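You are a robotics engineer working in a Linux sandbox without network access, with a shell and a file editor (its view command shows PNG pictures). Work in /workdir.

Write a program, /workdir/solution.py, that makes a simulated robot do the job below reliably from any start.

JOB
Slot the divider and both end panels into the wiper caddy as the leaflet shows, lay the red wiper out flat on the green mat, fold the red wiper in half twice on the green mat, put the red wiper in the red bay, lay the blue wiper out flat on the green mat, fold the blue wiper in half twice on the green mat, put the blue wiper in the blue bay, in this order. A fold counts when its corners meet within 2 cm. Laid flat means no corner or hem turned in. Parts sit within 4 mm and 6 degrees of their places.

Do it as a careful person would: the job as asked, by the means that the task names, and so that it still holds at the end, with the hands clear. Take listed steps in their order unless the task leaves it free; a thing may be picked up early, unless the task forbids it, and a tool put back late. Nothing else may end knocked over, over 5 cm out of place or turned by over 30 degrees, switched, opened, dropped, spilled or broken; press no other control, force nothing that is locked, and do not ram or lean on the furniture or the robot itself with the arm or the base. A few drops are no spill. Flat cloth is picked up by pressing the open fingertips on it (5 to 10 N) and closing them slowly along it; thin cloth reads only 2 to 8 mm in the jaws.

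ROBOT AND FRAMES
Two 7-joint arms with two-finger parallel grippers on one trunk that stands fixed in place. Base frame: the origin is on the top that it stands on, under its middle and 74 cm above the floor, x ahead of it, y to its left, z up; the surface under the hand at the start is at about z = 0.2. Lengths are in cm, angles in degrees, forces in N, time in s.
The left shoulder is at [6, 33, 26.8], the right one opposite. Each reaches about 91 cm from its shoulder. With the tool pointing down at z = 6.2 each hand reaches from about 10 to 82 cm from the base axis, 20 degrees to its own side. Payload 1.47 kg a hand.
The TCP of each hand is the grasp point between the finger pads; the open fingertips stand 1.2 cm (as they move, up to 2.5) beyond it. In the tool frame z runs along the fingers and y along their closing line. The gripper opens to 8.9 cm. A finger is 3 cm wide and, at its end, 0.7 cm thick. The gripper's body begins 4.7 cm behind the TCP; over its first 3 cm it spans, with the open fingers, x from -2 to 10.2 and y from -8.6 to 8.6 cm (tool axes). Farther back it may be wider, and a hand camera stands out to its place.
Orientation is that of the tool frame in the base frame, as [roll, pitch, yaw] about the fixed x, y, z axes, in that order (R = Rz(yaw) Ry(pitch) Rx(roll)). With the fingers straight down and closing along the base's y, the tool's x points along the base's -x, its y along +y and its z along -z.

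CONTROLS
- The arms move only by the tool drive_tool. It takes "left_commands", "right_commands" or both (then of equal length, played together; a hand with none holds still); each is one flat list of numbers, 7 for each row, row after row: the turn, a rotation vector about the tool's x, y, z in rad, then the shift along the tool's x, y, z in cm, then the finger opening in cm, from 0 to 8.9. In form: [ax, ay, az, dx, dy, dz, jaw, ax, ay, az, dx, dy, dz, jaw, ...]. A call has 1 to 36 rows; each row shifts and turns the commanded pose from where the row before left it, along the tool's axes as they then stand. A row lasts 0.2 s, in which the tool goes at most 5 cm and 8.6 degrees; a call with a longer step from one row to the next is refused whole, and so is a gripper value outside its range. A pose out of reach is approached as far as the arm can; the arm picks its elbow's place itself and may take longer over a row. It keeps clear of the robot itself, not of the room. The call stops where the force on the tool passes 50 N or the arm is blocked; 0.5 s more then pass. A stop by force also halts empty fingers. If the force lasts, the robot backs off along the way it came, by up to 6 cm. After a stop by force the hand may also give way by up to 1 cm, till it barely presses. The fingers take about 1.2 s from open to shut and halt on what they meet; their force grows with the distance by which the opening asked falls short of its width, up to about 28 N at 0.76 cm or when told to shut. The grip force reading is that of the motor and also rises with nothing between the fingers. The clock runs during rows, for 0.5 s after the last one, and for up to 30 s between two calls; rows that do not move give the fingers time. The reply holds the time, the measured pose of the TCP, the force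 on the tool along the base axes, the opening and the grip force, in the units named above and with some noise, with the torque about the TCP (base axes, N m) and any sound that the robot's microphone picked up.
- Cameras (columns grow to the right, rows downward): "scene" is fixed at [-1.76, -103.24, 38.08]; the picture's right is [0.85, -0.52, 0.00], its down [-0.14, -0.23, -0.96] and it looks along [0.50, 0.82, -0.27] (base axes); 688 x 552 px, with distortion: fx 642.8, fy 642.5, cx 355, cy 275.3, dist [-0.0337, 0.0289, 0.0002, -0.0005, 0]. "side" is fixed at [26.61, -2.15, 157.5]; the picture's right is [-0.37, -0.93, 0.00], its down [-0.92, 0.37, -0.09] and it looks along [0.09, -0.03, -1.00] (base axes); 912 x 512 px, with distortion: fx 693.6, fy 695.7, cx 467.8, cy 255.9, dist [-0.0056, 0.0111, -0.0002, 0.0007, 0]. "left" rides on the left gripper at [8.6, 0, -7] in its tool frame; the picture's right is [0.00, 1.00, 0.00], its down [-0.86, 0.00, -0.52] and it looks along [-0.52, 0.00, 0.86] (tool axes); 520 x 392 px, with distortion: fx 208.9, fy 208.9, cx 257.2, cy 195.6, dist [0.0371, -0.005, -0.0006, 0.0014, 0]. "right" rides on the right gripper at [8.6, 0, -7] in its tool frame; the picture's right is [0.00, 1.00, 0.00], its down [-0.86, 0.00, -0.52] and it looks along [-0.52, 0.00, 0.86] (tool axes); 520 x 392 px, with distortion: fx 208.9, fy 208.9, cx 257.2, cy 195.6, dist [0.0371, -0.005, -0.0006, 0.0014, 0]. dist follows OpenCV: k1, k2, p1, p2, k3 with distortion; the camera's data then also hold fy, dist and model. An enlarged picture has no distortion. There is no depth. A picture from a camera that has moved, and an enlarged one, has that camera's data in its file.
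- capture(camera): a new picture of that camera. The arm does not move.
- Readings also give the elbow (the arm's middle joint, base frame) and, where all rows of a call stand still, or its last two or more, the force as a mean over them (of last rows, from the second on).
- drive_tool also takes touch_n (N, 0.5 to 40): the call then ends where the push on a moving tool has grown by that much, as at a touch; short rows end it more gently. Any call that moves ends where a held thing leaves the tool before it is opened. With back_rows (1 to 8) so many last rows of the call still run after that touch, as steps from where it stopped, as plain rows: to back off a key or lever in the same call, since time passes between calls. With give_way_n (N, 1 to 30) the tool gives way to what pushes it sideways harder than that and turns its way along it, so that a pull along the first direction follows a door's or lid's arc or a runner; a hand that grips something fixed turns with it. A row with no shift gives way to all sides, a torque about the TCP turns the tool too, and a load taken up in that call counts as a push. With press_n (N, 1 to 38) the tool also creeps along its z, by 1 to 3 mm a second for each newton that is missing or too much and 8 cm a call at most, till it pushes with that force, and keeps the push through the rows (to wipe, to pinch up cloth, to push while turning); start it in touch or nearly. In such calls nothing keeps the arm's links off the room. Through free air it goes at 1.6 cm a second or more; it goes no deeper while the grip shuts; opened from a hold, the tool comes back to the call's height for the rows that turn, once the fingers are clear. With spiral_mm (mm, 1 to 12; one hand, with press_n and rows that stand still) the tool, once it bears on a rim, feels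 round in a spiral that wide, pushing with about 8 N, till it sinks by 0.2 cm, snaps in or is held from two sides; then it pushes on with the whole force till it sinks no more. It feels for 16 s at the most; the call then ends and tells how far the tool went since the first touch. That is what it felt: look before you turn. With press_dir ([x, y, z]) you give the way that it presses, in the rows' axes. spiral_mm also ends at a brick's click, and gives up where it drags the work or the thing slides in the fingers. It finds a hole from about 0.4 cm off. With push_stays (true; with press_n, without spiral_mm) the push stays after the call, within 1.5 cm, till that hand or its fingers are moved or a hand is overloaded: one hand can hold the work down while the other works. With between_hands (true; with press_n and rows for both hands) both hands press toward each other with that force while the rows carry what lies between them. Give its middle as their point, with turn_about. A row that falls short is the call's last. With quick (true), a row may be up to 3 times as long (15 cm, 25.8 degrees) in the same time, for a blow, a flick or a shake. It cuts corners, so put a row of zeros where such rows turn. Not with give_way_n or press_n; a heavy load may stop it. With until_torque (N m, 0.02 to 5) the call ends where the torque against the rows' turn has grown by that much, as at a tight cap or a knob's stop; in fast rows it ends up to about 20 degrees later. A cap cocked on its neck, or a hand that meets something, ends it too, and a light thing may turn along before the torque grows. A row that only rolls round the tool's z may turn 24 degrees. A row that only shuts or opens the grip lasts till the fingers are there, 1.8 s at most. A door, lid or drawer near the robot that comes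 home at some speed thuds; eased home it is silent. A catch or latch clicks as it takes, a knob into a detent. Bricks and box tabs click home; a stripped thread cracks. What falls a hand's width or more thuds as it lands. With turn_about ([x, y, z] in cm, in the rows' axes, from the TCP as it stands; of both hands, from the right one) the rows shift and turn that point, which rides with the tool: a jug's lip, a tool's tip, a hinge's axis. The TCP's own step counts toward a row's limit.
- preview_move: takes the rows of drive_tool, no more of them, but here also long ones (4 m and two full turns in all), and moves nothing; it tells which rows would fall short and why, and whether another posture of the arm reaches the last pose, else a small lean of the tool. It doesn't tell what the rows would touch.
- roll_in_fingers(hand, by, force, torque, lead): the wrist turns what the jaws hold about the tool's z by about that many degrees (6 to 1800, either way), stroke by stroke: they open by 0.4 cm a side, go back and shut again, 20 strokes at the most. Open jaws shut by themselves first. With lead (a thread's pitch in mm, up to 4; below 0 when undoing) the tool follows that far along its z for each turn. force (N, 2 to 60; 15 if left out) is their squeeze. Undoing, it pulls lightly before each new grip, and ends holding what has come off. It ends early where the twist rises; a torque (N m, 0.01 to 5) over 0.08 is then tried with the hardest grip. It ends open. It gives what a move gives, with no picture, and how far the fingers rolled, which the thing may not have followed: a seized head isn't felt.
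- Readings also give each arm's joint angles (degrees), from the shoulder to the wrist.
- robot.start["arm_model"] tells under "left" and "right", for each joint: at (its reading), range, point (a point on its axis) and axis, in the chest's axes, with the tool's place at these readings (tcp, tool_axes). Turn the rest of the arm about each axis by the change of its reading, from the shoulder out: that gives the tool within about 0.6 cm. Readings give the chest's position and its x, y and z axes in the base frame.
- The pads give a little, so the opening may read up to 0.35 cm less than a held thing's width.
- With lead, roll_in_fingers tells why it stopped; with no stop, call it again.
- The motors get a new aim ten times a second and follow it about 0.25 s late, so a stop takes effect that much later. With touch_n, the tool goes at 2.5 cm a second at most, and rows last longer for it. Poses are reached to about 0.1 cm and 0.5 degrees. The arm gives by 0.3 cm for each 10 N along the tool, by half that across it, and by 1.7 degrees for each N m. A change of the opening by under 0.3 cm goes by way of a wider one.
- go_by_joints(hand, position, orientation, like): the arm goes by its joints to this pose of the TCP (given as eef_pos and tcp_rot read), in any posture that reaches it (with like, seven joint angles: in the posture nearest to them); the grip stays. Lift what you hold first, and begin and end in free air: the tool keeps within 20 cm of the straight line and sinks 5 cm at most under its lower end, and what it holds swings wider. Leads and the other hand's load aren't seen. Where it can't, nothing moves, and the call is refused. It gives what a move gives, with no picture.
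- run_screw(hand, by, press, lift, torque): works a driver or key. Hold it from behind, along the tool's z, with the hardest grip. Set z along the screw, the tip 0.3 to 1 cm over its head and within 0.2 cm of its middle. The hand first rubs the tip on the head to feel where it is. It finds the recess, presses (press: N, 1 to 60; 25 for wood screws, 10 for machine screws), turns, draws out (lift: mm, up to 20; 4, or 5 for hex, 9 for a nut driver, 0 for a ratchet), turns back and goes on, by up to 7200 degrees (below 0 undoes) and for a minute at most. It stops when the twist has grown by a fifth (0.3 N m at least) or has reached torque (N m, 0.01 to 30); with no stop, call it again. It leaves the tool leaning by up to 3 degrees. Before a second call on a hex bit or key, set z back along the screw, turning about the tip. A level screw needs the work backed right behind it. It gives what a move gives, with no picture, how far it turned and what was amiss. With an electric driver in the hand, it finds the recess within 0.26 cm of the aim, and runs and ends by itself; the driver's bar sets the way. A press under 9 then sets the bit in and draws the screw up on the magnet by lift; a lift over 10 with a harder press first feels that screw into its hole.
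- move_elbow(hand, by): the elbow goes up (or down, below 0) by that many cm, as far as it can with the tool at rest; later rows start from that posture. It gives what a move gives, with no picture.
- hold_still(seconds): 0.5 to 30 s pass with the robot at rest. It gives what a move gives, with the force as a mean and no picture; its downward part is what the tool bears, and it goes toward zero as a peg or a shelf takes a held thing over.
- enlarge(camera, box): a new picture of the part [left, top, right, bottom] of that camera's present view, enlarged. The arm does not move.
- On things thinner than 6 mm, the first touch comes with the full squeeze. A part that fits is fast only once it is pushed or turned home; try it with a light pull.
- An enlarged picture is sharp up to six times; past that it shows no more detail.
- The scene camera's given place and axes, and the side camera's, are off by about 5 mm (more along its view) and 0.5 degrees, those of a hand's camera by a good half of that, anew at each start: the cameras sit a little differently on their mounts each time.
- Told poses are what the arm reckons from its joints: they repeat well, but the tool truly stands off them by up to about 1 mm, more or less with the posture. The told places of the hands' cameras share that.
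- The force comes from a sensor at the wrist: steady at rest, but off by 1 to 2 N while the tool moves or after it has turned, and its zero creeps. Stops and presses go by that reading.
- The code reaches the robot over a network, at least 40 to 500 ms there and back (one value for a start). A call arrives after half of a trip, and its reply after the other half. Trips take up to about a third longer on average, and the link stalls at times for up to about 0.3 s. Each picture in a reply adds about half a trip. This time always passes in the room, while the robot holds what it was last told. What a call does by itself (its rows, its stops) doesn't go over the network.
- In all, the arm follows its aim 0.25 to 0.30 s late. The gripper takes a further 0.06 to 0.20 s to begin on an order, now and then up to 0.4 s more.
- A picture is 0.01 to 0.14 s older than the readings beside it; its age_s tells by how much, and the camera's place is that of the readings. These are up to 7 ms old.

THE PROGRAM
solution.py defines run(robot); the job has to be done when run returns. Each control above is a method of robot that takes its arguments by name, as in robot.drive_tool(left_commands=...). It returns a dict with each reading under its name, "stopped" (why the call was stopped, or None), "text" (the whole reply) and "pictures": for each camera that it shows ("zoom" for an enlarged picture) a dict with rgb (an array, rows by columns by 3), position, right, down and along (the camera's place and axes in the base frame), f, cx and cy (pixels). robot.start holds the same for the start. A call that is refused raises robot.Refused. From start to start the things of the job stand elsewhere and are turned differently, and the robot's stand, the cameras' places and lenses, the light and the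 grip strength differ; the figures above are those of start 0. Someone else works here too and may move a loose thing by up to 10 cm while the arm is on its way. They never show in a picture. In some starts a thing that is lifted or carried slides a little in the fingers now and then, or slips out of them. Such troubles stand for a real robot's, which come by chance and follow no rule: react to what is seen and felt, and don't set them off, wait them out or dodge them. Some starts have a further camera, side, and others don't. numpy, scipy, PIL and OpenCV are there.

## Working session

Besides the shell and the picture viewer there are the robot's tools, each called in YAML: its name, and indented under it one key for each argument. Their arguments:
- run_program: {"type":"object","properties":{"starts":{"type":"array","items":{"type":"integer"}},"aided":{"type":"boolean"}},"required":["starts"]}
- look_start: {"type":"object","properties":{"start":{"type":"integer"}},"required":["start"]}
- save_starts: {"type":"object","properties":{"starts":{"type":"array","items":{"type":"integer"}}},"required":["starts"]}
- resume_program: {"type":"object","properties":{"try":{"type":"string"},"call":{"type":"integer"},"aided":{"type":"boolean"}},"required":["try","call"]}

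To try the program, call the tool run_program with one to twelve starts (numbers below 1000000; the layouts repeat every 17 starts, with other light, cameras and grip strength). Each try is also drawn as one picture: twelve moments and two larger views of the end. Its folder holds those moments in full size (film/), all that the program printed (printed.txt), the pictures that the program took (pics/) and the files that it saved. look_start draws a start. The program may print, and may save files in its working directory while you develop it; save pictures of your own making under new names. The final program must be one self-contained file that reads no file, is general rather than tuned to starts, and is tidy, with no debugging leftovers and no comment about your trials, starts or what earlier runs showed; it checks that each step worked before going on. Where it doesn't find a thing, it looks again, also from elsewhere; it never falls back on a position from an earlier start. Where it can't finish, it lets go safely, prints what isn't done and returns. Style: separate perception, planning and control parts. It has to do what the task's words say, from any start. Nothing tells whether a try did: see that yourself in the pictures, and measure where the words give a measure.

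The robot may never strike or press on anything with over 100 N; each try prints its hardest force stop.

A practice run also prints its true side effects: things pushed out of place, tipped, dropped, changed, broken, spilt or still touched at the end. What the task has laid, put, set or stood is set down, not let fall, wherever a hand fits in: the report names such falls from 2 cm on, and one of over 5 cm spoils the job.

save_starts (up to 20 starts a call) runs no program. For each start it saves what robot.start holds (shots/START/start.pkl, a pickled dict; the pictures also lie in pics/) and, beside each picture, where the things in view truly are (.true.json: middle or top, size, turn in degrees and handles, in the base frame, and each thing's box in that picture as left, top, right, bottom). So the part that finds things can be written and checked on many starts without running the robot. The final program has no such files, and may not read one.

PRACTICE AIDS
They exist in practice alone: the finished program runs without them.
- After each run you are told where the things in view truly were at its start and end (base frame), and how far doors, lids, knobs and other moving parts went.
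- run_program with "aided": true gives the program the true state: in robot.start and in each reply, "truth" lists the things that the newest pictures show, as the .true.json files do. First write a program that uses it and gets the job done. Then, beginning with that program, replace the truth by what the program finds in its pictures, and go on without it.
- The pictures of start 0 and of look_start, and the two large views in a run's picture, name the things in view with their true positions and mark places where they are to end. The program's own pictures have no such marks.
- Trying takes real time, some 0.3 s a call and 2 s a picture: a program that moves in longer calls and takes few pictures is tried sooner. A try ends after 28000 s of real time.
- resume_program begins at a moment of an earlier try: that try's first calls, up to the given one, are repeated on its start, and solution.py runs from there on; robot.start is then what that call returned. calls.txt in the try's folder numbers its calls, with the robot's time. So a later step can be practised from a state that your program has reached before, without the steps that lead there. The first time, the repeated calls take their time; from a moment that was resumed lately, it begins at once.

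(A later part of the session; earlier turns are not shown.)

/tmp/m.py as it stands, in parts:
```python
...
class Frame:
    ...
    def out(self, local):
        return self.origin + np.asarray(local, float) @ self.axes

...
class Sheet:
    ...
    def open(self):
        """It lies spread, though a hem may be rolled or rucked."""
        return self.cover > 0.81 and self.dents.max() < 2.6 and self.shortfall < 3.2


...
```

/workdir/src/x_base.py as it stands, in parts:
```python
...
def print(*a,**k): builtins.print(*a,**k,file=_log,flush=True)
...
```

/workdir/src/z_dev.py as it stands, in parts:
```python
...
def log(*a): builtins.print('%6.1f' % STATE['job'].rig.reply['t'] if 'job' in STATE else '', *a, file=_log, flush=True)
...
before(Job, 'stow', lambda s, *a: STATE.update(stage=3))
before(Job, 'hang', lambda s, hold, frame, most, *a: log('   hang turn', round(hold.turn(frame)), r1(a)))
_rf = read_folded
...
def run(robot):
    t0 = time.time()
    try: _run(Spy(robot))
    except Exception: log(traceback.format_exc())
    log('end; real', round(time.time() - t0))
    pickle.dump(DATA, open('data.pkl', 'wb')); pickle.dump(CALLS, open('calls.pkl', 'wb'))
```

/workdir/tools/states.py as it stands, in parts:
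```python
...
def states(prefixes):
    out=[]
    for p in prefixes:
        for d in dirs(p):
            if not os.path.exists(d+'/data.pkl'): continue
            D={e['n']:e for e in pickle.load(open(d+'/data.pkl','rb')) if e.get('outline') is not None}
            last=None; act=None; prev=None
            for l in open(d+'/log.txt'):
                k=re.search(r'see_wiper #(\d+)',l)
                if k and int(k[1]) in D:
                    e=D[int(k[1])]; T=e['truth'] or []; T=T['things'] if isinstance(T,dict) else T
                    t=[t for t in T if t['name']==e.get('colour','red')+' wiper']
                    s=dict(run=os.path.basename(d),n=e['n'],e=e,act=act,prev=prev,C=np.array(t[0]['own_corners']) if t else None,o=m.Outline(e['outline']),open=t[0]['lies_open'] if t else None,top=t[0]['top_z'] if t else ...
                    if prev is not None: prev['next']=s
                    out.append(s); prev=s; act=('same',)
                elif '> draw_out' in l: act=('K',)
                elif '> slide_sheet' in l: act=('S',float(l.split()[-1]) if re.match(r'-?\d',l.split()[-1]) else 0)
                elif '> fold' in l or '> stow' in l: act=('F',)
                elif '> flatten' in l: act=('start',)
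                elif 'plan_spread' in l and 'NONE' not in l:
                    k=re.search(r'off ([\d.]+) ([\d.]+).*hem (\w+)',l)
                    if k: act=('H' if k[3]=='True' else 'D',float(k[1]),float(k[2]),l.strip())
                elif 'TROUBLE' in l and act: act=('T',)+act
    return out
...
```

run_program:
  starts: [0,1,2,3,4,5,6,7,8,9,10,12]
  aided: true

```text
start 0: the program ran to its end; ended at 1074 s after 560 calls; force stops 0; side effects: none; picture: runs/041_start0/film.png
truly, at the start (base frame, cm): caddy end panel middle [24.2, -4.3, 4.5], turned -141.0 degrees; caddy divider middle [24.1, -22.2, 2.7], turned 8.0 degrees; caddy end panel middle [41.3, -18.9, 4.5], turned -111.0 degrees; red wiper middle [25.8, 26.7, 1.8], its own corners [[33.6, 17.7, 0.1], [29.2, 27.1, 0.1], [24.3, 36.8, 0.1], [23.5, 18.6, 0.6]], 24% lying open; green mat top [47.3, -19.0, 0.2], turned 90.0 degrees; red bay top [32.6, -41.0, 0.6], turned 90.0 degrees; blue wiper middle [53.6, 26.9, 1.7], its own corners [[60.3, 21.1, 0.1], [55.9, 27.6, 0.1], [44.2, 37.1, 0.1], [54.5, 22.0, 2.5]], 24% lying open; blue bay top [50.4, -41.0, 0.6], turned 90.0 degrees; wiper caddy leaflet middle [61.0, -8.4, 13.5], turned -91.0 degrees; wiper caddy middle [41.5, -41.0, 3.0], turned -90.0 degrees
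truly, at the end (base frame, cm): caddy end panel middle [23.7, -41.0, 4.9], turned -90.0 degrees; caddy divider middle [41.6, -41.0, 3.1], turned 90.0 degrees; caddy end panel middle [59.3, -40.9, 4.9], turned -90.0 degrees; red wiper middle [28.4, 2.1, 0.7], its own corners [[39.3, 14.0, 0.3], [40.9, -6.7, 1.2], [17.7, -12.6, 0.2], [20.7, 8.7, 2.2]], 76% lying open; green mat top [47.3, -19.0, 0.2], turned 90.0 degrees; red bay top [32.6, -41.0, 0.6], turned 90.0 degrees; blue wiper middle [53.6, 26.9, 1.7], its own corners [[60.3, 21.1, 0.1], [55.9, 27.6, 0.1], [44.2, 37.1, 0.1], [54.5, 22.0, 2.5]], 24% lying open; blue bay top [50.4, -41.0, 0.6], turned 90.0 degrees; blue hose plug middle [36.2, -64.1, 0.8], turned 0.0 degrees; red hose plug middle [32.2, -58.6, 0.8], turned 0.0 degrees; yellow hose plug middle [40.2, -70.6, 0.8], turned 0.0 degrees; blue hose plug middle [28.2, -64.1, 0.8], turned 0.0 degrees; red hose plug middle [24.2, -58.6, 0.8], turned 0.0 degrees; wiper caddy middle [41.5, -41.0, 3.0], turned -90.0 degrees

start 1: the program ran to its end; ended at 1329 s after 691 calls; force stops 0; side effects: none; picture: runs/041_start1/film.png
truly, at the start (base frame, cm): caddy end panel middle [24.4, 17.2, 4.5], turned -65.0 degrees; caddy divider middle [33.5, 17.5, 2.7], turned -90.0 degrees; caddy end panel middle [39.8, 21.9, 4.5], turned -101.0 degrees; red wiper middle [26.6, 66.8, 1.5], its own corners [[33.6, 58.0, 0.1], [30.1, 69.7, 0.1], [23.1, 75.2, 0.1], [26.1, 56.8, 0.1]], 31% lying open; green mat top [47.2, 16.0, 0.2], turned 90.0 degrees; red bay top [32.6, -6.0, 0.6], turned 90.0 degrees; blue wiper middle [57.4, 59.4, 1.3], its own corners [[60.5, 51.7, 0.1], [59.1, 59.2, 0.1], [51.5, 72.2, 0.1], [64.9, 64.2, 0.3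]], 29% lying open; blue bay top [50.4, -6.0, 0.6], turned 90.0 degrees; wiper caddy middle [41.5, -6.0, 3.0], turned -90.0 degrees; wiper caddy leaflet middle [61.2, 27.1, 13.5], turned -86.0 degrees; red hose plug middle [32.2, -23.6, 0.8], turned 0.0 degrees; red hose plug middle [24.2, -23.6, 0.8], turned 0.0 degrees; blue hose plug middle [36.2, -29.1, 0.8], turned 0.0 degrees
truly, at the end (base frame, cm): caddy end panel middle [23.8, -6.1, 4.9], turned -90.0 degrees; caddy divider middle [41.5, -5.9, 3.1], turned -90.0 degrees; caddy end panel middle [59.4, -6.1, 4.9], turned 90.0 degrees; red wiper middle [31.8, -5.9, 1.1], its own corners [[25.5, 1.2, 0.7], [26.4, 0.6, 1.9], [30.4, -1.1, 2.6], [26.9, -0.2, 0.9]], 25% lying open; green mat top [47.2, 16.0, 0.2], turned 90.0 degrees; red bay top [32.6, -6.0, 0.6], turned 90.0 degrees; blue wiper middle [38.3, 25.2, 0.8], its own corners [[26.7, 15.0, 0.3], [25.0, 37.7, 0.3], [50.0, 38.3, 0.3], [47.5, 14.7, 0.4]], 78% lying open; blue bay top [50.4, -6.0, 0.6], turned 90.0 degrees; yellow hose plug middle [40.2, -35.6, 0.8], turned 0.0 degrees; blue hose plug middle [36.2, -29.1, 0.8], turned 0.0 degrees

start 2: the program ran to its end; ended at 1199 s after 590 calls; force stops 2, the hardest at 50 N; side effects: none; picture: runs/041_start2/film.png
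truly, at the start (base frame, cm): caddy end panel middle [22.1, 10.6, 4.5], turned -141.0 degrees; caddy divider middle [33.1, 14.1, 2.7], turned -89.0 degrees; caddy end panel middle [42.9, 12.2, 4.5], turned 126.0 degrees; red wiper middle [24.7, 58.3, 1.9], its own corners [[26.5, 47.4, 0.1], [28.6, 57.8, 0.1], [28.3, 65.0, 0.1], [19.0, 51.0, 1.1]], 22% lying open; green mat top [47.3, 6.0, 0.2], turned 90.0 degrees; red bay top [32.6, -16.0, 0.6], turned 90.0 degrees; blue wiper middle [48.6, 58.7, 1.7], its own corners [[55.7, 53.1, 0.1], [51.6, 59.7, 0.1], [41.6, 69.6, 0.1], [43.7, 51.8, 0.1]], 27% lying open; blue bay top [50.4, -16.0, 0.6], turned 90.0 degrees; wiper caddy leaflet middle [61.6, 16.7, 13.5], turned -88.0 degrees; wiper caddy middle [41.5, -16.0, 3.0], turned -90.0 degrees
truly, at the end (base frame, cm): caddy end panel middle [23.8, -15.9, 4.9], turned -90.0 degrees; caddy divider middle [41.5, -15.9, 3.1], turned -90.0 degrees; caddy end panel middle [59.4, -16.1, 4.9], turned 90.0 degrees; red wiper middle [37.0, 19.4, 0.5], its own corners [[23.9, 33.5, 0.9], [23.1, 6.4, 0.3], [50.6, 6.8, 0.3], [49.6, 30.5, 1.7]], 95% lying open; green mat top [47.3, 6.0, 0.2], turned 90.0 degrees; red bay top [32.6, -16.0, 0.6], turned 90.0 degrees; blue wiper middle [48.6, 58.7, 1.7], its own corners [[55.7, 53.1, 0.1], [51.6, 59.7, 0.1], [41.6, 69.6, 0.1], [43.7, 51.8, 0.1]], 27% lying open; blue bay top [50.4, -16.0, 0.6], turned 90.0 degrees; yellow hose plug middle [40.2, -45.6, 0.8], turned 0.0 degrees; blue hose plug middle [28.2, -39.1, 0.8], turned 0.0 degrees; red hose plug middle [32.2, -33.6, 0.8], turned 0.0 degrees; red hose plug middle [24.2, -33.6, 0.8], turned 0.0 degrees

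start 3: the program ran to its end; ended at 1243 s after 631 calls; force stops 0; side effects: none; picture: runs/041_start3/film.png
truly, at the start (base frame, cm): caddy end panel middle [14.8, -17.3, 4.3], turned -69.0 degrees; caddy divider middle [32.6, -12.7, 2.7], turned -108.0 degrees; caddy end panel middle [46.4, -9.1, 4.5], turned -79.0 degrees; red wiper middle [24.8, 32.2, 1.8], its own corners [[31.3, 23.4, 0.1], [29.3, 35.7, 0.1], [24.4, 39.7, 0.5], [21.5, 26.3, 0.1]], 22% lying open; green mat top [47.3, -14.0, 0.2], turned 90.0 degrees; red bay top [32.6, -36.0, 0.6], turned 90.0 degrees; blue wiper middle [49.8, 26.6, 2.3], its own corners [[55.6, 20.0, 0.1], [50.6, 27.8, 0.1], [39.9, 36.8, 0.4], [52.4, 22.9, 4.0]], 19% lying open; blue bay top [50.4, -36.0, 0.6], turned 90.0 degrees; wiper caddy leaflet middle [63.1, -2.0, 13.5], turned -89.0 degrees; wiper caddy middle [41.5, -36.0, 3.0], turned -90.0 degrees
truly, at the end (base frame, cm): caddy end panel middle [23.7, -36.1, 4.9], turned -90.0 degrees; caddy divider middle [41.5, -36.0, 3.1], turned -90.0 degrees; caddy end panel middle [59.3, -36.0, 4.9], turned -90.0 degrees; red wiper middle [36.2, -5.8, 2.1], its own corners [[33.1, -0.7, 0.3], [33.2, -8.1, 0.4], [38.5, -3.5, 0.3], [39.5, 2.4, 0.3]], 25% lying open; green mat top [47.3, -14.0, 0.2], turned 90.0 degrees; red bay top [32.6, -36.0, 0.6], turned 90.0 degrees; blue wiper middle [49.8, 26.6, 2.3], its own corners [[55.6, 20.0, 0.1], [50.6, 27.8, 0.1], [39.9, 36.8, 0.4], [52.4, 22.9, 4.0]], 19% lying open; blue bay top [50.4, -36.0, 0.6], turned 90.0 degrees; blue hose plug middle [36.2, -59.1, 0.8], turned 0.0 degrees; yellow hose plug middle [40.2, -65.6, 0.8], turned 0.0 degrees; red hose plug middle [32.2, -53.6, 0.8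], turned 0.0 degrees; blue hose plug middle [28.2, -59.1, 0.8], turned 0.0 degrees; red hose plug middle [24.2, -53.6, 0.8], turned 0.0 degrees; wiper caddy middle [41.5, -36.0, 3.0], turned -90.0 degrees

start 4: the program ran to its end; ended at 1252 s after 659 calls; force stops 1, the hardest at 50 N; side effects: none; picture: runs/041_start4/film.png
truly, at the start (base frame, cm): caddy end panel middle [33.7, 2.2, 4.5], turned -95.0 degrees; caddy divider middle [26.9, -6.1, 2.7], turned -80.0 degrees; caddy end panel middle [41.9, -5.1, 4.5], turned -85.0 degrees; red wiper middle [25.4, 42.4, 2.4], its own corners [[29.9, 32.9, 0.1], [28.5, 42.2, 0.1], [25.5, 51.0, 0.1], [27.3, 38.0, 2.9]], 16% lying open; green mat top [42.3, -9.0, 0.2], turned 90.0 degrees; red bay top [27.6, -31.0, 0.6], turned 90.0 degrees; blue wiper middle [49.2, 39.0, 1.7], its own corners [[57.4, 37.2, 0.1], [50.4, 41.9, 0.1], [40.3, 47.1, 0.1], [49.8, 33.3, 3.4]], 21% lying open; blue bay top [45.4, -31.0, 0.6], turned 90.0 degrees; wiper caddy leaflet middle [56.9, 1.8, 13.5], turned -94.0 degrees; wiper caddy middle [36.5, -31.0, 3.0], turned -90.0 degrees
truly, at the end (base frame, cm): caddy end panel middle [18.6, -31.1, 4.9], turned 90.0 degrees; caddy divider middle [36.5, -31.1, 3.1], turned -90.0 degrees; caddy end panel middle [54.2, -31.1, 4.9], turned -90.0 degrees; red wiper middle [32.0, -2.0, 0.5], its own corners [[45.6, 5.0, 0.4], [45.8, 1.5, 1.6], [19.3, 5.1, 0.4], [17.8, 4.5, 0.7]], 52% lying open; green mat top [42.3, -9.0, 0.2], turned 90.0 degrees; red bay top [27.6, -31.0, 0.6], turned 90.0 degrees; blue wiper middle [49.2, 39.0, 1.7], its own corners [[57.4, 37.2, 0.1], [50.4, 41.9, 0.1], [40.3, 47.1, 0.1], [49.8, 33.3, 3.4]], 21% lying open; blue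 bay top [45.4, -31.0, 0.6], turned 90.0 degrees; yellow hose plug middle [35.2, -60.6, 0.8], turned 0.0 degrees; blue hose plug middle [31.2, -54.1, 0.8], turned 0.0 degrees; red hose plug middle [27.2, -48.6, 0.8], turned 0.0 degrees; blue hose plug middle [23.2, -54.1, 0.8], turned 0.0 degrees; red hose plug middle [19.2, -48.6, 0.8], turned 0.0 degrees; wiper caddy middle [36.5, -31.0, 3.0], turned -90.0 degrees

start 5: the program ran to its end; ended at 1199 s after 585 calls; force stops 0; side effects: none; picture: runs/041_start5/film.png
truly, at the start (base frame, cm): caddy end panel middle [28.5, -9.9, 4.5], turned 96.0 degrees; caddy divider middle [46.7, -6.4, 2.7], turned 87.0 degrees; caddy end panel middle [38.1, -8.2, 4.5], turned -63.0 degrees; red wiper middle [25.2, 35.0, 2.0], its own corners [[29.1, 24.6, 0.5], [30.3, 35.7, 0.1], [27.5, 42.6, 0.1], [19.1, 31.7, 1.4]], 20% lying open; green mat top [47.3, -9.0, 0.2], turned 90.0 degrees; red bay top [32.6, -31.0, 0.6], turned 90.0 degrees; blue wiper middle [47.9, 37.7, 1.7], its own corners [[53.6, 32.9, 0.1], [49.3, 39.5, 0.1], [41.7, 49.3, 0.1], [40.0, 30.9, 0.1]], 27% lying open; blue bay top [50.4, -31.0, 0.6], turned 90.0 degrees; wiper caddy leaflet middle [62.7, 1.3, 13.5], turned -88.0 degrees; wiper caddy middle [41.5, -31.0, 3.0], turned -90.0 degrees
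truly, at the end (base frame, cm): caddy end panel middle [23.8, -31.0, 4.9], turned 90.0 degrees; caddy divider middle [41.6, -30.9, 3.1], turned 90.0 degrees; caddy end panel middle [59.3, -31.0, 4.9], turned -90.0 degrees; red wiper middle [32.1, -32.3, 1.3], its own corners [[24.8, -26.7, 1.5], [25.6, -29.9, 1.4], [24.0, -27.8, 2.5], [26.2, -25.0, 0.7]], 28% lying open; green mat top [47.3, -9.0, 0.2], turned 90.0 degrees; red bay top [32.6, -31.0, 0.6], turned 90.0 degrees; blue wiper middle [47.9, 37.7, 1.7], its own corners [[53.6, 32.9, 0.1], [49.3, 39.5, 0.1], [41.7, 49.3, 0.1], [40.0, 30.9, 0.1]], 27% lying open; blue bay top [50.4, -31.0, 0.6], turned 90.0 degrees; yellow hose plug middle [40.2, -60.6, 0.8], turned 0.0 degrees; blue hose plug middle [36.2, -54.1, 0.8], turned 0.0 degrees; blue hose plug middle [28.2, -54.1, 0.8], turned 0.0 degrees; red hose plug middle [32.2, -48.6, 0.8], turned 0.0 degrees; red hose plug middle [24.2, -48.6, 0.8], turned 0.0 degrees; wiper caddy middle [41.5, -31.0, 3.0], turned -90.0 degrees

start 6: the program ran to its end; ended at 444 s after 332 calls; force stops 0; side effects: none; picture: runs/041_start6/film.png
truly, at the start (base frame, cm): caddy end panel middle [9.3, 13.3, 4.4], turned 1.0 degrees; caddy divider middle [26.6, 11.4, 2.7], turned -62.0 degrees; caddy end panel middle [39.5, 19.4, 4.5], turned -97.0 degrees; red wiper middle [19.0, 59.4, 1.9], its own corners [[20.7, 49.0, 0.1], [24.4, 58.6, 0.1], [22.7, 67.1, 0.5], [15.8, 51.3, 0.4]], 21% lying open; green mat top [42.3, 11.0, 0.2], turned 90.0 degrees; red bay top [27.6, -11.0, 0.6], turned 90.0 degrees; blue wiper middle [46.6, 60.1, 1.7], its own corners [[51.1, 51.1, 0.1], [48.9, 59.4, 0.1], [42.0, 73.2, 0.1], [52.5, 61.0, 0.1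]], 24% lying open; blue bay top [45.4, -11.0, 0.6], turned 90.0 degrees; wiper caddy leaflet middle [57.0, 21.9, 13.5], turned -87.0 degrees; wiper caddy middle [36.5, -11.0, 3.0], turned -90.0 degrees
truly, at the end (base frame, cm): caddy end panel middle [9.3, 13.3, 4.4], turned 1.0 degrees; caddy divider middle [36.5, -10.7, 5.6], turned -90.0 degrees; caddy end panel middle [39.5, 19.4, 4.5], turned -97.0 degrees; red wiper middle [19.0, 59.4, 1.9], its own corners [[20.7, 49.0, 0.1], [24.4, 58.6, 0.1], [22.7, 67.1, 0.5], [15.8, 51.3, 0.4]], 21% lying open; green mat top [42.3, 11.0, 0.2], turned 90.0 degrees; red bay top [27.6, -11.0, 0.6], turned 90.0 degrees; blue wiper middle [46.6, 60.1, 1.7], its own corners [[51.1, 51.1, 0.1], [48.9, 59.4, 0.1], [42.0, 73.2, 0.1], [52.5, 61.0, 0.1]], 24% lying open; blue bay top [45.4, -11.0, 0.6], turned 90.0 degrees; yellow hose plug middle [35.2, -40.6, 0.8], turned 0.0 degrees; blue hose plug middle [31.2, -34.1, 0.8], turned 0.0 degrees; blue hose plug middle [23.2, -34.1, 0.8], turned 0.0 degrees
Stopped: the divider is not in its slot. Not done: slot in the divider at +0 cm; slot in the end panel at +18 cm; slot in the end panel at -18 cm; measure the cleared mat; flatten, fold and stow the red wiper; flatten, fold and stow the blue wiper.

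start 7: the program ran to its end; ended at 1272 s after 612 calls; force stops 1, the hardest at 50 N; side effects: none; picture: runs/041_start7/film.png
truly, at the start (base frame, cm): caddy end panel middle [21.6, -24.5, 4.5], turned -87.0 degrees; caddy divider middle [27.4, -26.2, 2.7], turned -86.0 degrees; caddy end panel middle [38.3, -22.3, 4.5], turned -103.0 degrees; red wiper middle [19.4, 16.5, 1.8], its own corners [[25.9, 7.4, 0.1], [23.4, 17.1, 0.2], [16.8, 25.7, 0.1], [17.6, 7.4, 0.9]], 25% lying open; green mat top [42.3, -29.0, 0.2], turned 90.0 degrees; red bay top [27.6, -51.0, 0.6], turned 90.0 degrees; blue wiper middle [47.9, 16.2, 1.6], its own corners [[55.1, 9.0, 0.1], [49.9, 16.0, 0.1], [42.8, 28.9, 0.1], [40.2, 9.3, 0.1]], 30% lying open; blue bay top [45.4, -51.0, 0.6], turned 90.0 degrees; wiper caddy leaflet middle [58.4, -18.0, 13.5], turned -90.0 degrees; wiper caddy middle [36.5, -51.0, 3.0], turned -90.0 degrees; red hose plug middle [27.2, -68.6, 0.8], turned 0.0 degrees; blue hose plug middle [31.2, -74.1, 0.8], turned 0.0 degrees
truly, at the end (base frame, cm): caddy end panel middle [18.7, -51.0, 4.9], turned 90.0 degrees; caddy divider middle [36.4, -51.1, 3.1], turned -90.0 degrees; caddy end panel middle [54.2, -51.0, 4.9], turned -90.0 degrees; red wiper middle [32.3, -8.4, 0.7], its own corners [[19.0, -13.9, 1.1], [45.4, -14.2, 1.1], [45.8, -14.5, 0.4], [19.1, -14.2, 0.3]], 46% lying open; green mat top [42.3, -29.0, 0.2], turned 90.0 degrees; red bay top [27.6, -51.0, 0.6], turned 90.0 degrees; blue wiper middle [47.9, 16.2, 1.6], its own corners [[55.1, 9.0, 0.1], [49.9, 16.0, 0.1], [42.8, 28.9, 0.1], [40.2, 9.3, 0.1]], 30% lying open; blue bay top [45.4, -51.0, 0.6], turned 90.0 degrees; wiper caddy middle [36.5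, -51.0, 3.0], turned -90.0 degrees; red hose plug middle [27.2, -68.6, 0.8], turned 0.0 degrees; blue hose plug middle [31.2, -74.1, 0.8], turned 0.0 degrees; yellow hose plug middle [35.2, -80.6, 0.8], turned 0.0 degrees; blue hose plug middle [23.2, -74.1, 0.8], turned 0.0 degrees; red hose plug middle [19.2, -68.6, 0.8], turned 0.0 degrees

start 8: the program ran to its end; ended at 401 s after 264 calls; force stops 0; side effects: none; picture: runs/041_start8/film.png
truly, at the start (base frame, cm): caddy end panel middle [21.2, -15.0, 4.5], turned -45.0 degrees; caddy divider middle [33.1, -12.2, 2.7], turned -91.0 degrees; caddy end panel middle [44.5, -19.1, 4.5], turned 36.0 degrees; red wiper middle [27.4, 30.5, 2.1], its own corners [[31.1, 19.9, 0.1], [30.4, 31.7, 0.1], [27.9, 40.6, 0.1], [29.9, 25.3, 3.2]], 17% lying open; green mat top [47.3, -14.0, 0.2], turned 90.0 degrees; red bay top [32.6, -36.0, 0.6], turned 90.0 degrees; blue wiper middle [46.1, 36.5, 1.5], its own corners [[53.8, 29.2, 0.1], [49.5, 35.9, 0.1], [39.8, 46.4, 0.1], [49.5, 45.0, 0.1]], 28% lying open; blue bay top [50.4, -36.0, 0.6], turned 90.0 degrees; wiper caddy leaflet middle [63.4, -3.0, 13.5], turned -90.0 degrees; wiper caddy middle [41.5, -36.0, 3.0], turned -90.0 degrees
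truly, at the end (base frame, cm): caddy end panel middle [25.8, -12.3, 1.0], turned -47.0 degrees; caddy divider middle [41.5, -35.9, 3.1], turned -90.0 degrees; caddy end panel middle [59.2, -35.9, 4.9], turned -90.0 degrees; red wiper middle [27.4, 30.5, 2.1], its own corners [[31.1, 19.9, 0.1], [30.4, 31.7, 0.1], [27.9, 40.6, 0.1], [29.9, 25.3, 3.2]], 17% lying open; green mat top [47.3, -14.0, 0.2], turned 90.0 degrees; red bay top [32.6, -36.0, 0.6], turned 90.0 degrees; blue wiper middle [46.1, 36.5, 1.5], its own corners [[53.8, 29.2, 0.1], [49.5, 35.9, 0.1], [39.8, 46.4, 0.1], [49.5, 45.0, 0.1]], 28% lying open; blue bay top [50.4, -36.0, 0.6], turned 90.0 degrees; blue hose plug middle [36.2, -59.1, 0.8], turned 0.0 degrees; yellow hose plug middle [40.2, -65.6, 0.8], turned 0.0 degrees; red hose plug middle [32.2, -53.6, 0.8], turned 0.0 degrees; blue hose plug middle [28.2, -59.1, 0.8], turned 0.0 degrees; red hose plug middle [24.2, -53.6, 0.8], turned 0.0 degrees; wiper caddy middle [41.5, -36.0, 3.0], turned -90.0 degrees
Stopped: a pose was out of reach. Not done: slot in the end panel at -18 cm; measure the cleared mat; flatten, fold and stow the red wiper; flatten, fold and stow the blue wiper.

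start 9: the program ran to its end; ended at 1227 s after 570 calls; force stops 0; side effects: none; picture: runs/041_start9/film.png
truly, at the start (base frame, cm): caddy end panel middle [17.9, -23.1, 4.5], turned -80.0 degrees; caddy divider middle [26.9, -29.4, 2.7], turned 110.0 degrees; caddy end panel middle [40.8, -19.0, 4.5], turned 63.0 degrees; red wiper middle [24.9, 21.8, 2.3], its own corners [[30.1, 11.8, 0.1], [27.6, 23.7, 0.1], [23.3, 30.2, 0.1], [25.2, 15.1, 0.7]], 18% lying open; green mat top [42.3, -29.0, 0.2], turned 90.0 degrees; red bay top [27.6, -51.0, 0.6], turned 90.0 degrees; blue wiper middle [50.1, 14.7, 1.7], its own corners [[58.5, 10.4, 0.1], [52.7, 15.8, 0.1], [41.5, 24.7, 0.1], [47.6, 6.4, 0.1]], 29% lying open; blue bay top [45.4, -51.0, 0.6], turned 90.0 degrees; wiper caddy leaflet middle [58.4, -18.0, 13.5], turned -90.0 degrees; wiper caddy middle [36.5, -51.0, 3.0], turned -90.0 degrees; red hose plug middle [27.2, -68.6, 0.8], turned 0.0 degrees; blue hose plug middle [31.2, -74.1, 0.8], turned 0.0 degrees
truly, at the end (base frame, cm): caddy end panel middle [18.7, -51.1, 4.9], turned 90.0 degrees; caddy divider middle [36.5, -51.1, 3.1], turned 90.0 degrees; caddy end panel middle [54.3, -51.0, 4.9], turned -90.0 degrees; red wiper middle [28.0, -53.7, 2.3], its own corners [[35.5, -58.6, 0.9], [34.1, -55.5, 0.7], [20.8, -56.8, 2.0], [22.0, -58.6, 1.8]], 22% lying open; green mat top [42.3, -29.0, 0.2], turned 90.0 degrees; red bay top [27.6, -51.0, 0.6], turned 90.0 degrees; blue wiper middle [27.2, -9.7, 0.7], its own corners [[40.8, -22.8, 0.3], [36.8, 3.7, 0.3], [15.5, -2.4, 0.3], [17.3, -22.6, 0.5]], 75% lying open; blue bay top [45.4, -51.0, 0.6], turned 90.0 degrees; wiper caddy middle [36.5, -51.0, 3.0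], turned -90.0 degrees; red hose plug middle [27.2, -68.6, 0.8], turned 0.0 degrees; blue hose plug middle [31.2, -74.1, 0.8], turned 0.0 degrees; yellow hose plug middle [35.2, -80.6, 0.8], turned 0.0 degrees; blue hose plug middle [23.2, -74.1, 0.8], turned 0.0 degrees; red hose plug middle [19.2, -68.6, 0.8], turned 0.0 degrees

start 10: the program ran to its end; ended at 1046 s after 756 calls; force stops 0; side effects: none; picture: runs/041_start10/film.png
truly, at the start (base frame, cm): caddy end panel middle [26.8, -19.4, 4.5], turned -109.0 degrees; caddy divider middle [36.5, -18.0, 2.7], turned 92.0 degrees; caddy end panel middle [45.8, -22.2, 4.5], turned 66.0 degrees; red wiper middle [24.8, 23.6, 1.9], its own corners [[32.4, 15.6, 0.1], [27.7, 26.2, 0.1], [20.4, 32.9, 0.1], [26.6, 17.5, 0.2]], 21% lying open; green mat top [47.3, -24.0, 0.2], turned 90.0 degrees; red bay top [32.6, -46.0, 0.6], turned 90.0 degrees; blue wiper middle [51.5, 23.1, 1.4], its own corners [[58.7, 16.3, 0.1], [54.4, 22.8, 0.1], [45.7, 35.2, 0.1], [47.5, 17.0, 0.7]], 29% lying open; blue bay top [50.4, -46.0, 0.6], turned 90.0 degrees; wiper caddy leaflet middle [63.4, -13.0, 13.5], turned -90.0 degrees; wiper caddy middle [41.5, -46.0, 3.0], turned -90.0 degrees
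truly, at the end (base frame, cm): caddy end panel middle [59.2, -46.1, 4.9], turned 90.0 degrees; caddy divider middle [41.4, -46.0, 3.1], turned 90.0 degrees; caddy end panel middle [43.4, -25.4, 1.0], turned 69.0 degrees; red wiper middle [24.8, 23.6, 1.9], its own corners [[32.4, 15.6, 0.1], [27.7, 26.2, 0.1], [20.4, 32.9, 0.1], [26.6, 17.5, 0.2]], 21% lying open; green mat top [47.3, -24.0, 0.2], turned 90.0 degrees; red bay top [32.6, -46.0, 0.6], turned 90.0 degrees; blue wiper middle [51.5, 23.1, 1.4], its own corners [[58.7, 16.3, 0.1], [54.4, 22.8, 0.1], [45.7, 35.2, 0.1], [47.5, 17.0, 0.7]], 29% lying open; blue bay top [50.4, -46.0, 0.6], turned 90.0 degrees; red hose plug middle [32.2, -63.6, 0.8], turned 0.0 degrees; blue hose plug middle [36.2, -69.1, 0.8], turned 0.0 degrees; wiper caddy middle [41.5, -46.0, 3.0], turned -90.0 degrees; blue hose plug middle [28.2, -69.1, 0.8], turned 0.0 degrees; yellow hose plug middle [40.2, -75.6, 0.8], turned 0.0 degrees; red hose plug middle [24.2, -63.6, 0.8], turned 0.0 degrees
Stopped: the end panel is not in its slot. Not done: slot in the end panel at -18 cm; measure the cleared mat; flatten, fold and stow the red wiper; flatten, fold and stow the blue wiper.

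start 12: the program ran to its end; ended at 1213 s after 601 calls; force stops 2, the hardest at 50 N; side effects: none; picture: runs/041_start12/film.png
truly, at the start (base frame, cm): caddy end panel middle [30.2, 3.1, 4.5], turned 78.0 degrees; caddy divider middle [10.2, -6.7, 2.5], turned 75.0 degrees; caddy end panel middle [42.8, 2.0, 4.5], turned -108.0 degrees; red wiper middle [27.8, 40.0, 2.0], its own corners [[32.9, 30.8, 0.1], [32.4, 41.0, 0.1], [27.8, 48.3, 0.1], [28.5, 31.5, 1.0]], 19% lying open; green mat top [47.3, -4.0, 0.2], turned 90.0 degrees; red bay top [32.6, -26.0, 0.6], turned 90.0 degrees; blue wiper middle [55.4, 47.7, 1.6], its own corners [[62.7, 41.0, 0.1], [55.3, 46.1, 0.1], [50.8, 57.8, 0.1], [58.5, 55.6, 0.1]], 26% lying open; blue bay top [50.4, -26.0, 0.6], turned 90.0 degrees; wiper caddy leaflet middle [62.8, 7.1, 13.5], turned -87.0 degrees; wiper caddy middle [41.5, -26.0, 3.0], turned -90.0 degrees
truly, at the end (base frame, cm): caddy end panel middle [23.6, -25.9, 4.9], turned 90.0 degrees; caddy divider middle [41.4, -25.9, 3.1], turned 90.0 degrees; caddy end panel middle [59.3, -25.9, 4.9], turned 90.0 degrees; red wiper middle [28.8, 4.6, 1.1], its own corners [[23.9, -5.9, 0.3], [41.9, -0.9, 0.3], [40.2, 16.1, 0.3], [22.6, 14.2, 0.5]], 58% lying open; green mat top [47.3, -4.0, 0.2], turned 90.0 degrees; red bay top [32.6, -26.0, 0.6], turned 90.0 degrees; blue wiper middle [55.4, 47.7, 1.6], its own corners [[62.7, 41.0, 0.1], [55.3, 46.1, 0.1], [50.8, 57.8, 0.1], [58.5, 55.6, 0.1]], 26% lying open; blue bay top [50.4, -26.0, 0.6], turned 90.0 degrees; yellow hose plug middle [40.2, -55.6, 0.8], turned 0.0 degrees; blue hose plug middle [36.2, -49.1, 0.8], turned 0.0 degrees; blue hose plug middle [28.2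, -49.1, 0.8], turned 0.0 degrees; red hose plug middle [32.2, -43.6, 0.8], turned 0.0 degrees; red hose plug middle [24.2, -43.6, 0.8], turned 0.0 degrees
```

```bash
cd /workdir; cat > tools/seq.py <<'E'
import sys,re
# seq.py prefix starts...: compact sequence of the cloth work
for st in sys.argv[2:]:
    L=open(f'/workdir/runs/{sys.argv[1]}_start{st}/log.txt').read().split('\n'); out=[]; on=False; pend=None; tr=None
    for i,l in enumerate(L):
        t=l[:6].strip()
        if '> flatten' in l: on=True
        if not on: continue
        if k:=re.search(r'see_wiper #(\d+) . cover ([\d.]+) fault ([\d.]+)',l):
            if 'folded' not in ''.join(L[i+1:i+3]): out.append(f"{k[2][1:4] if k[2][0]=='0' else '1.0'}"+(f"/{k[3]}" if float(k[2])>.8 else ''))
            tr=None
        elif k:=re.search(r'pair (\w) at .* off \[(.*?)\]',l): pend=k[1]; out.append('?')
        elif 'hang turn' in l and pend: out[len(out)-1-out[::-1].index('?')]=pend; pend=None
        elif '> lay_from_tip' in l: out.append('K'); pend=None
        elif 'stroke True' in l: out.append('S')
        elif 'IRON' in l: out.append('I')
        elif 'PUTBACK' in l: out.append('PUTBACK')
        elif k:=re.search(r'> (stow|unstow|flatten) (\w)',l): out.append({'stow':'STOW','unstow':'UNSTOW','flatten':f'\n  {t[:-2]}{k[2]}|'}[k[1]]); pend=None
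        elif k:=re.search(r'folded([12]) #(\d+) misfit ([-\d.]+).*GAPS \[(.*)\]',l):
            g=k[4].split(', '); out.append(f"F{k[1]}#{k[2]}:{k[3]}<{g[1] if k[1]=='1' else g[5]}>")
        elif k:=re.search(r'RESULT bay #(\d+).*GAPS \[(.*?)\]',l): out.append(f"BAY#{k[1]}<{k[2].split(', ')[5]}>")
        elif (k:=re.search(r'TROUBLE in \w+ (.*)',l)) and k[1]!=tr: tr=k[1]; out.append('!'+re.sub(r'the |stopped in row \d+ ','',k[1])[:26].replace(' ','_'))
        elif 'end; real' in l: out.append(f'END {t[:-2]}')
    print('==',st,' '.join(out))
E
python tools/seq.py 041 0 1 2 3 4 5 7 9 12; grep -h "folded2" runs/041_*/log.txt | sed 's/ang.*true/T/; s/GAPS.*//; s/folded2//; s/, /,/g' | cut -c8-190
```

```text
== 0 
  192r| .23 K .26 D .33 H .67 H .87/2.8 S .99/0.9 I 1.0/0.3 F1#32:0.4<1.6> PUTBACK F2#34:13.1<27.1> F2#37:2.5<2.8> 
  586r| .27 H .50 ? ? H .64 H .61 H .59 K .59 D .50 H .76 H .84/4.8 ? K .38 D .46 H END 1073
== 1 
  287r| .31 K .47 D .33 H .63 H .86/3.0 S .95/1.8 S .96/1.4 I .96/1.5 I .96/1.5 S .96/1.2 I .97/1.5 S .96/1.3 F1#46:4.2<3.0> 
  732r| .51 H .94/1.6 S .97/1.4 I .97/1.6 I .97/1.5 S .99/1.2 I .99/1.2 I .99/1.3 F1#64:0.6<1.4> PUTBACK F2#66:12.3<25.5> F2#69:0.9<3.1> STOW BAY#74<5.7> 
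  1109b| .26 K .34 D .40 H .69 H END 1328
== 2 
  207r| .22 K .46 D .42 H .49 K .45 D .38 ? H .43 K .37 D .44 ? H .41 K .52 D .43 H .45 K .38 ? K .42 D .36 H .72 H .84/3.3 S .98/1.7 I .99/1.1 I S .95/2.7 S 1.0/1.1 I 1.0/1.0 I !(left_hand):_force_on_tool 
  1193r| END 1198
== 3 
  192r| .22 K .41 D .37 H .66 H .76 H .87/2.7 S 1.0/0.3 F1#33:0.9<0.5> PUTBACK F2#35:13.1<27.2> PUTBACK F2#37:11.3<25.0> 
  631r| .44 H .51 H .68 H .86/2.9 S 1.0/0.3 F1#51:0.6<1.3> PUTBACK F2#53:13.5<27.4> PUTBACK F2#55:11.1<24.5> 
  961r| .45 H .88/2.6 S 1.0/0.4 F1#63:0.8<0.6> F2#66:1.6<1.5> STOW BAY#71<15.4> UNSTOW 
  1237r| END 1242
== 4 
  250r| .15 K .33 D .41 ? H .52 H .88/2.5 S .86/3.0 S .95/1.2 F1#33:0.8<0.8> PUTBACK F2#35:13.2<26.9> F2#38:4.9<3.1> 
  671r| .27 ? K .69 ? ? K .70 D .57 H .72 H .85/3.1 S .94/2.7 S .98/1.3 I .99/0.4 F1#59:1.1<1.8> !(left_hand):_force_on_tool 
  1063r| .46 H .88/2.6 S .99/0.4 I 1.0/0.4 F1#69:3.2<3.7> 
  1247r| END 1251
== 5 
  213r| .18 K .34 D .39 H .46 H !(right_hand):_held_thing_l .19 K .38 D !(left_hand):_held_thing_le .20 K .25 K .41 D .44 H .75 H .84/3.5 S .97/1.2 I .97/1.3 I .99/1.0 S 1.0/0.8 F1#52:0.7<1.9> PUTBACK F2#54:12.4<27.3> PUTBACK F2#56:11.7<25.3> F2#59:1.6<6.3> STOW BAY#64<5.0> 
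  1196b| END 1199
== 7 
  210r| .24 K .46 D !wiper_slipped_from_a_hand .29 K .26 D .33 H .41 K .41 D .50 H .84/3.4 H .88/2.6 S .98/0.8 I .98/0.6 F1#45:0.6<1.9> !(right_hand):_force_on_too 
  1074r| .45 H .89/2.2 S 1.0/0.5 F1#53:0.8<1.1> PUTBACK F2#55:3.9<26.8> 
  1266r| END 1271
== 9 
  229r| .18 K .37 D .37 H .83/3.5 H .87/2.8 S .98/1.0 I .99/0.5 F1#33:0.6<0.9> PUTBACK F2#35:13.5<27.3> !hands_do_not_reach_middle_ 
  648r| .46 H .85/3.3 S .99/0.5 I 1.0/0.4 F1#45:0.6<0.8> PUTBACK F2#47:13.6<27.5> PUTBACK F2#49:12.0<25.6> F2#52:1.9<3.6> STOW BAY#57<14.9> 
  1042b| .28 K .50 ? D .43 H END 1226
== 12 
  196r| .18 K .40 D .43 H .76 H .87/2.7 S 1.0/0.5 F1#30:0.8<1.7> PUTBACK F2#32:13.2<27.5> PUTBACK F2#34:10.5<25.6> 
  599r| .42 H .51 H .63 H .62 ? H .70 H .82/3.9 S .99/0.4 F1#51:0.5<1.6> PUTBACK F2#53:9.7<26.6> 
  1001r| .45 H .50 H .52 H .67 H END 1212
   #34 misfit 13.1 depths [12.4,13.4,13.9] widths [26.9,24.8] T [[-5.8,-12.5,0.9],[-6.6,12.0,1.5],[-6.7,13.4,0.3],[-5.3,-13.7,0.3]] 
   #37 misfit 2.5 depths [14.8,14.5,13.9] widths [14.6,13.6] T [[-5.2,-7.5,0.5],[-5.8,-6.3,1.9],[-7.5,-6.0,0.9],[-7.5,-5.9,0.7]] 
   #66 misfit 12.3 depths [13.7,13.5,13.6] widths [26.0,24.9] T [[-6.7,-12.5,0.3],[-6.0,11.7,1.1],[-6.4,12.6,1.1],[-5.9,-12.8,0.4]] 
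   #69 misfit 0.9 depths [14.0,14.0,13.5] widths [14.3,13.5] T [[-6.5,-6.9,0.3],[-5.8,-6.7,1.3],[-6.5,-7.2,1.7],[-4.8,-5.0,0.4]] 
   #32 misfit 13.2 depths [12.0,13.6,12.7] widths [27.0,25.4] T [[-5.5,-14.2,0.3],[-6.6,13.3,0.6],[-6.2,13.2,1.0],[-7.2,-11.4,0.4]] 
   #34 misfit 10.5 depths [11.4,13.2,8.8] widths [24.3,22.9] T [[-5.5,-13.7,0.3],[-6.7,11.3,0.4],[-6.1,11.9,0.7],[-7.6,-9.2,0.3]] 
   #53 misfit 9.7 depths [10.1,13.2,13.1] widths [23.5,23.6] T [[-4.5,-15.3,0.3],[-6.6,11.2,1.5],[-6.9,10.6,1.3],[-5.0,-13.1,1.6]] 
   #35 misfit 13.1 depths [13.0,13.5,13.7] widths [26.9,25.0] T [[-6.6,13.7,0.3],[-6.4,12.6,0.5],[-5.9,-12.7,0.6],[-5.8,-13.5,0.3]] 
   #37 misfit 11.3 depths [14.0,13.5,13.7] widths [25.1,18.5] T [[-7.3,12.6,0.3],[-7.0,11.6,0.5],[-7.3,-10.9,0.4],[-6.7,-12.4,0.3]] 
   #53 misfit 13.5 depths [13.8,13.6,13.6] widths [27.2,25.8] T [[-6.9,-12.5,0.9],[-6.5,-13.9,0.7],[-6.7,13.5,0.4],[-6.5,12.1,1.2]] 
   #55 misfit 11.1 depths [13.9,13.9,13.8] widths [24.8,25.4] T [[-7.5,-11.8,0.8],[-7.4,-12.4,0.6],[-7.7,12.1,0.3],[-7.1,11.1,1.2]] 
   #66 misfit 1.6 depths [14.2,14.1,14.3] widths [14.3,14.1] T [[-7.2,7.2,1.4],[-7.0,6.3,1.0],[-5.8,7.1,1.0],[-6.3,6.8,2.2]] 
   #35 misfit 13.2 depths [13.7,13.4,13.7] widths [26.9,25.4] T [[-5.8,-13.5,0.3],[-5.6,13.4,0.3],[-6.3,12.3,0.3],[-6.4,-11.0,0.3]] 
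   #38 misfit 4.9 depths [10.3,15.0,11.3] widths [13.8,12.7] T [[-5.7,7.6,0.8],[-5.7,7.4,0.6],[-2.8,8.5,0.6],[-3.1,7.4,0.5]] 
   #54 misfit 12.4 depths [13.8,13.5,12.4] widths [26.2,25.5] T [[-6.2,-13.0,0.3],[-5.7,-12.0,0.5],[-5.1,14.3,1.9],[-5.5,13.8,0.3]] 
   #56 misfit 11.7 depths [13.8,13.3,13.9] widths [25.5,24.8] T [[-6.6,-12.6,0.3],[-6.1,-11.5,0.5],[-6.3,12.7,1.5],[-6.4,12.7,0.3]] 
   #59 misfit 1.6 depths [13.7,14.3,13.4] widths [14.2,13.4] T [[-6.1,-7.1,0.8],[-1.1,-5.6,0.6],[-6.8,-7.0,1.7],[-7.3,-6.2,0.3]] 
   #55 misfit 3.9 depths [12.2,13.8,12.6] widths [17.6,24.2] T [[-5.4,13.2,1.1],[-5.2,-13.2,1.1],[-5.5,-13.6,0.4],[-5.7,13.1,0.3]] 
   #35 misfit 13.5 depths [13.6,13.4,13.6] widths [27.3,25.3] T [[-5.7,-13.5,0.3],[-6.0,13.8,0.7],[-5.8,12.5,1.3],[-6.0,-12.1,0.6]] 
   #47 misfit 13.6 depths [13.7,13.3,13.0] widths [27.4,25.0] T [[-6.2,-13.6,0.3],[-5.6,13.9,0.7],[-5.6,12.4,1.3],[-6.2,-12.5,0.6]] 
   #49 misfit 12.0 depths [13.7,13.4,13.7] widths [25.7,24.9] T [[-6.7,-12.7,0.3],[-6.2,12.9,0.7],[-6.3,11.7,1.4],[-6.5,-12.3,0.7]] 
   #52 misfit 1.9 depths [13.0,14.5,14.3] widths [14.0,12.5] T [[-7.5,6.7,0.3],[-7.9,3.7,0.3],[-5.7,3.6,0.3],[-6.8,5.2,1.0]] 
```

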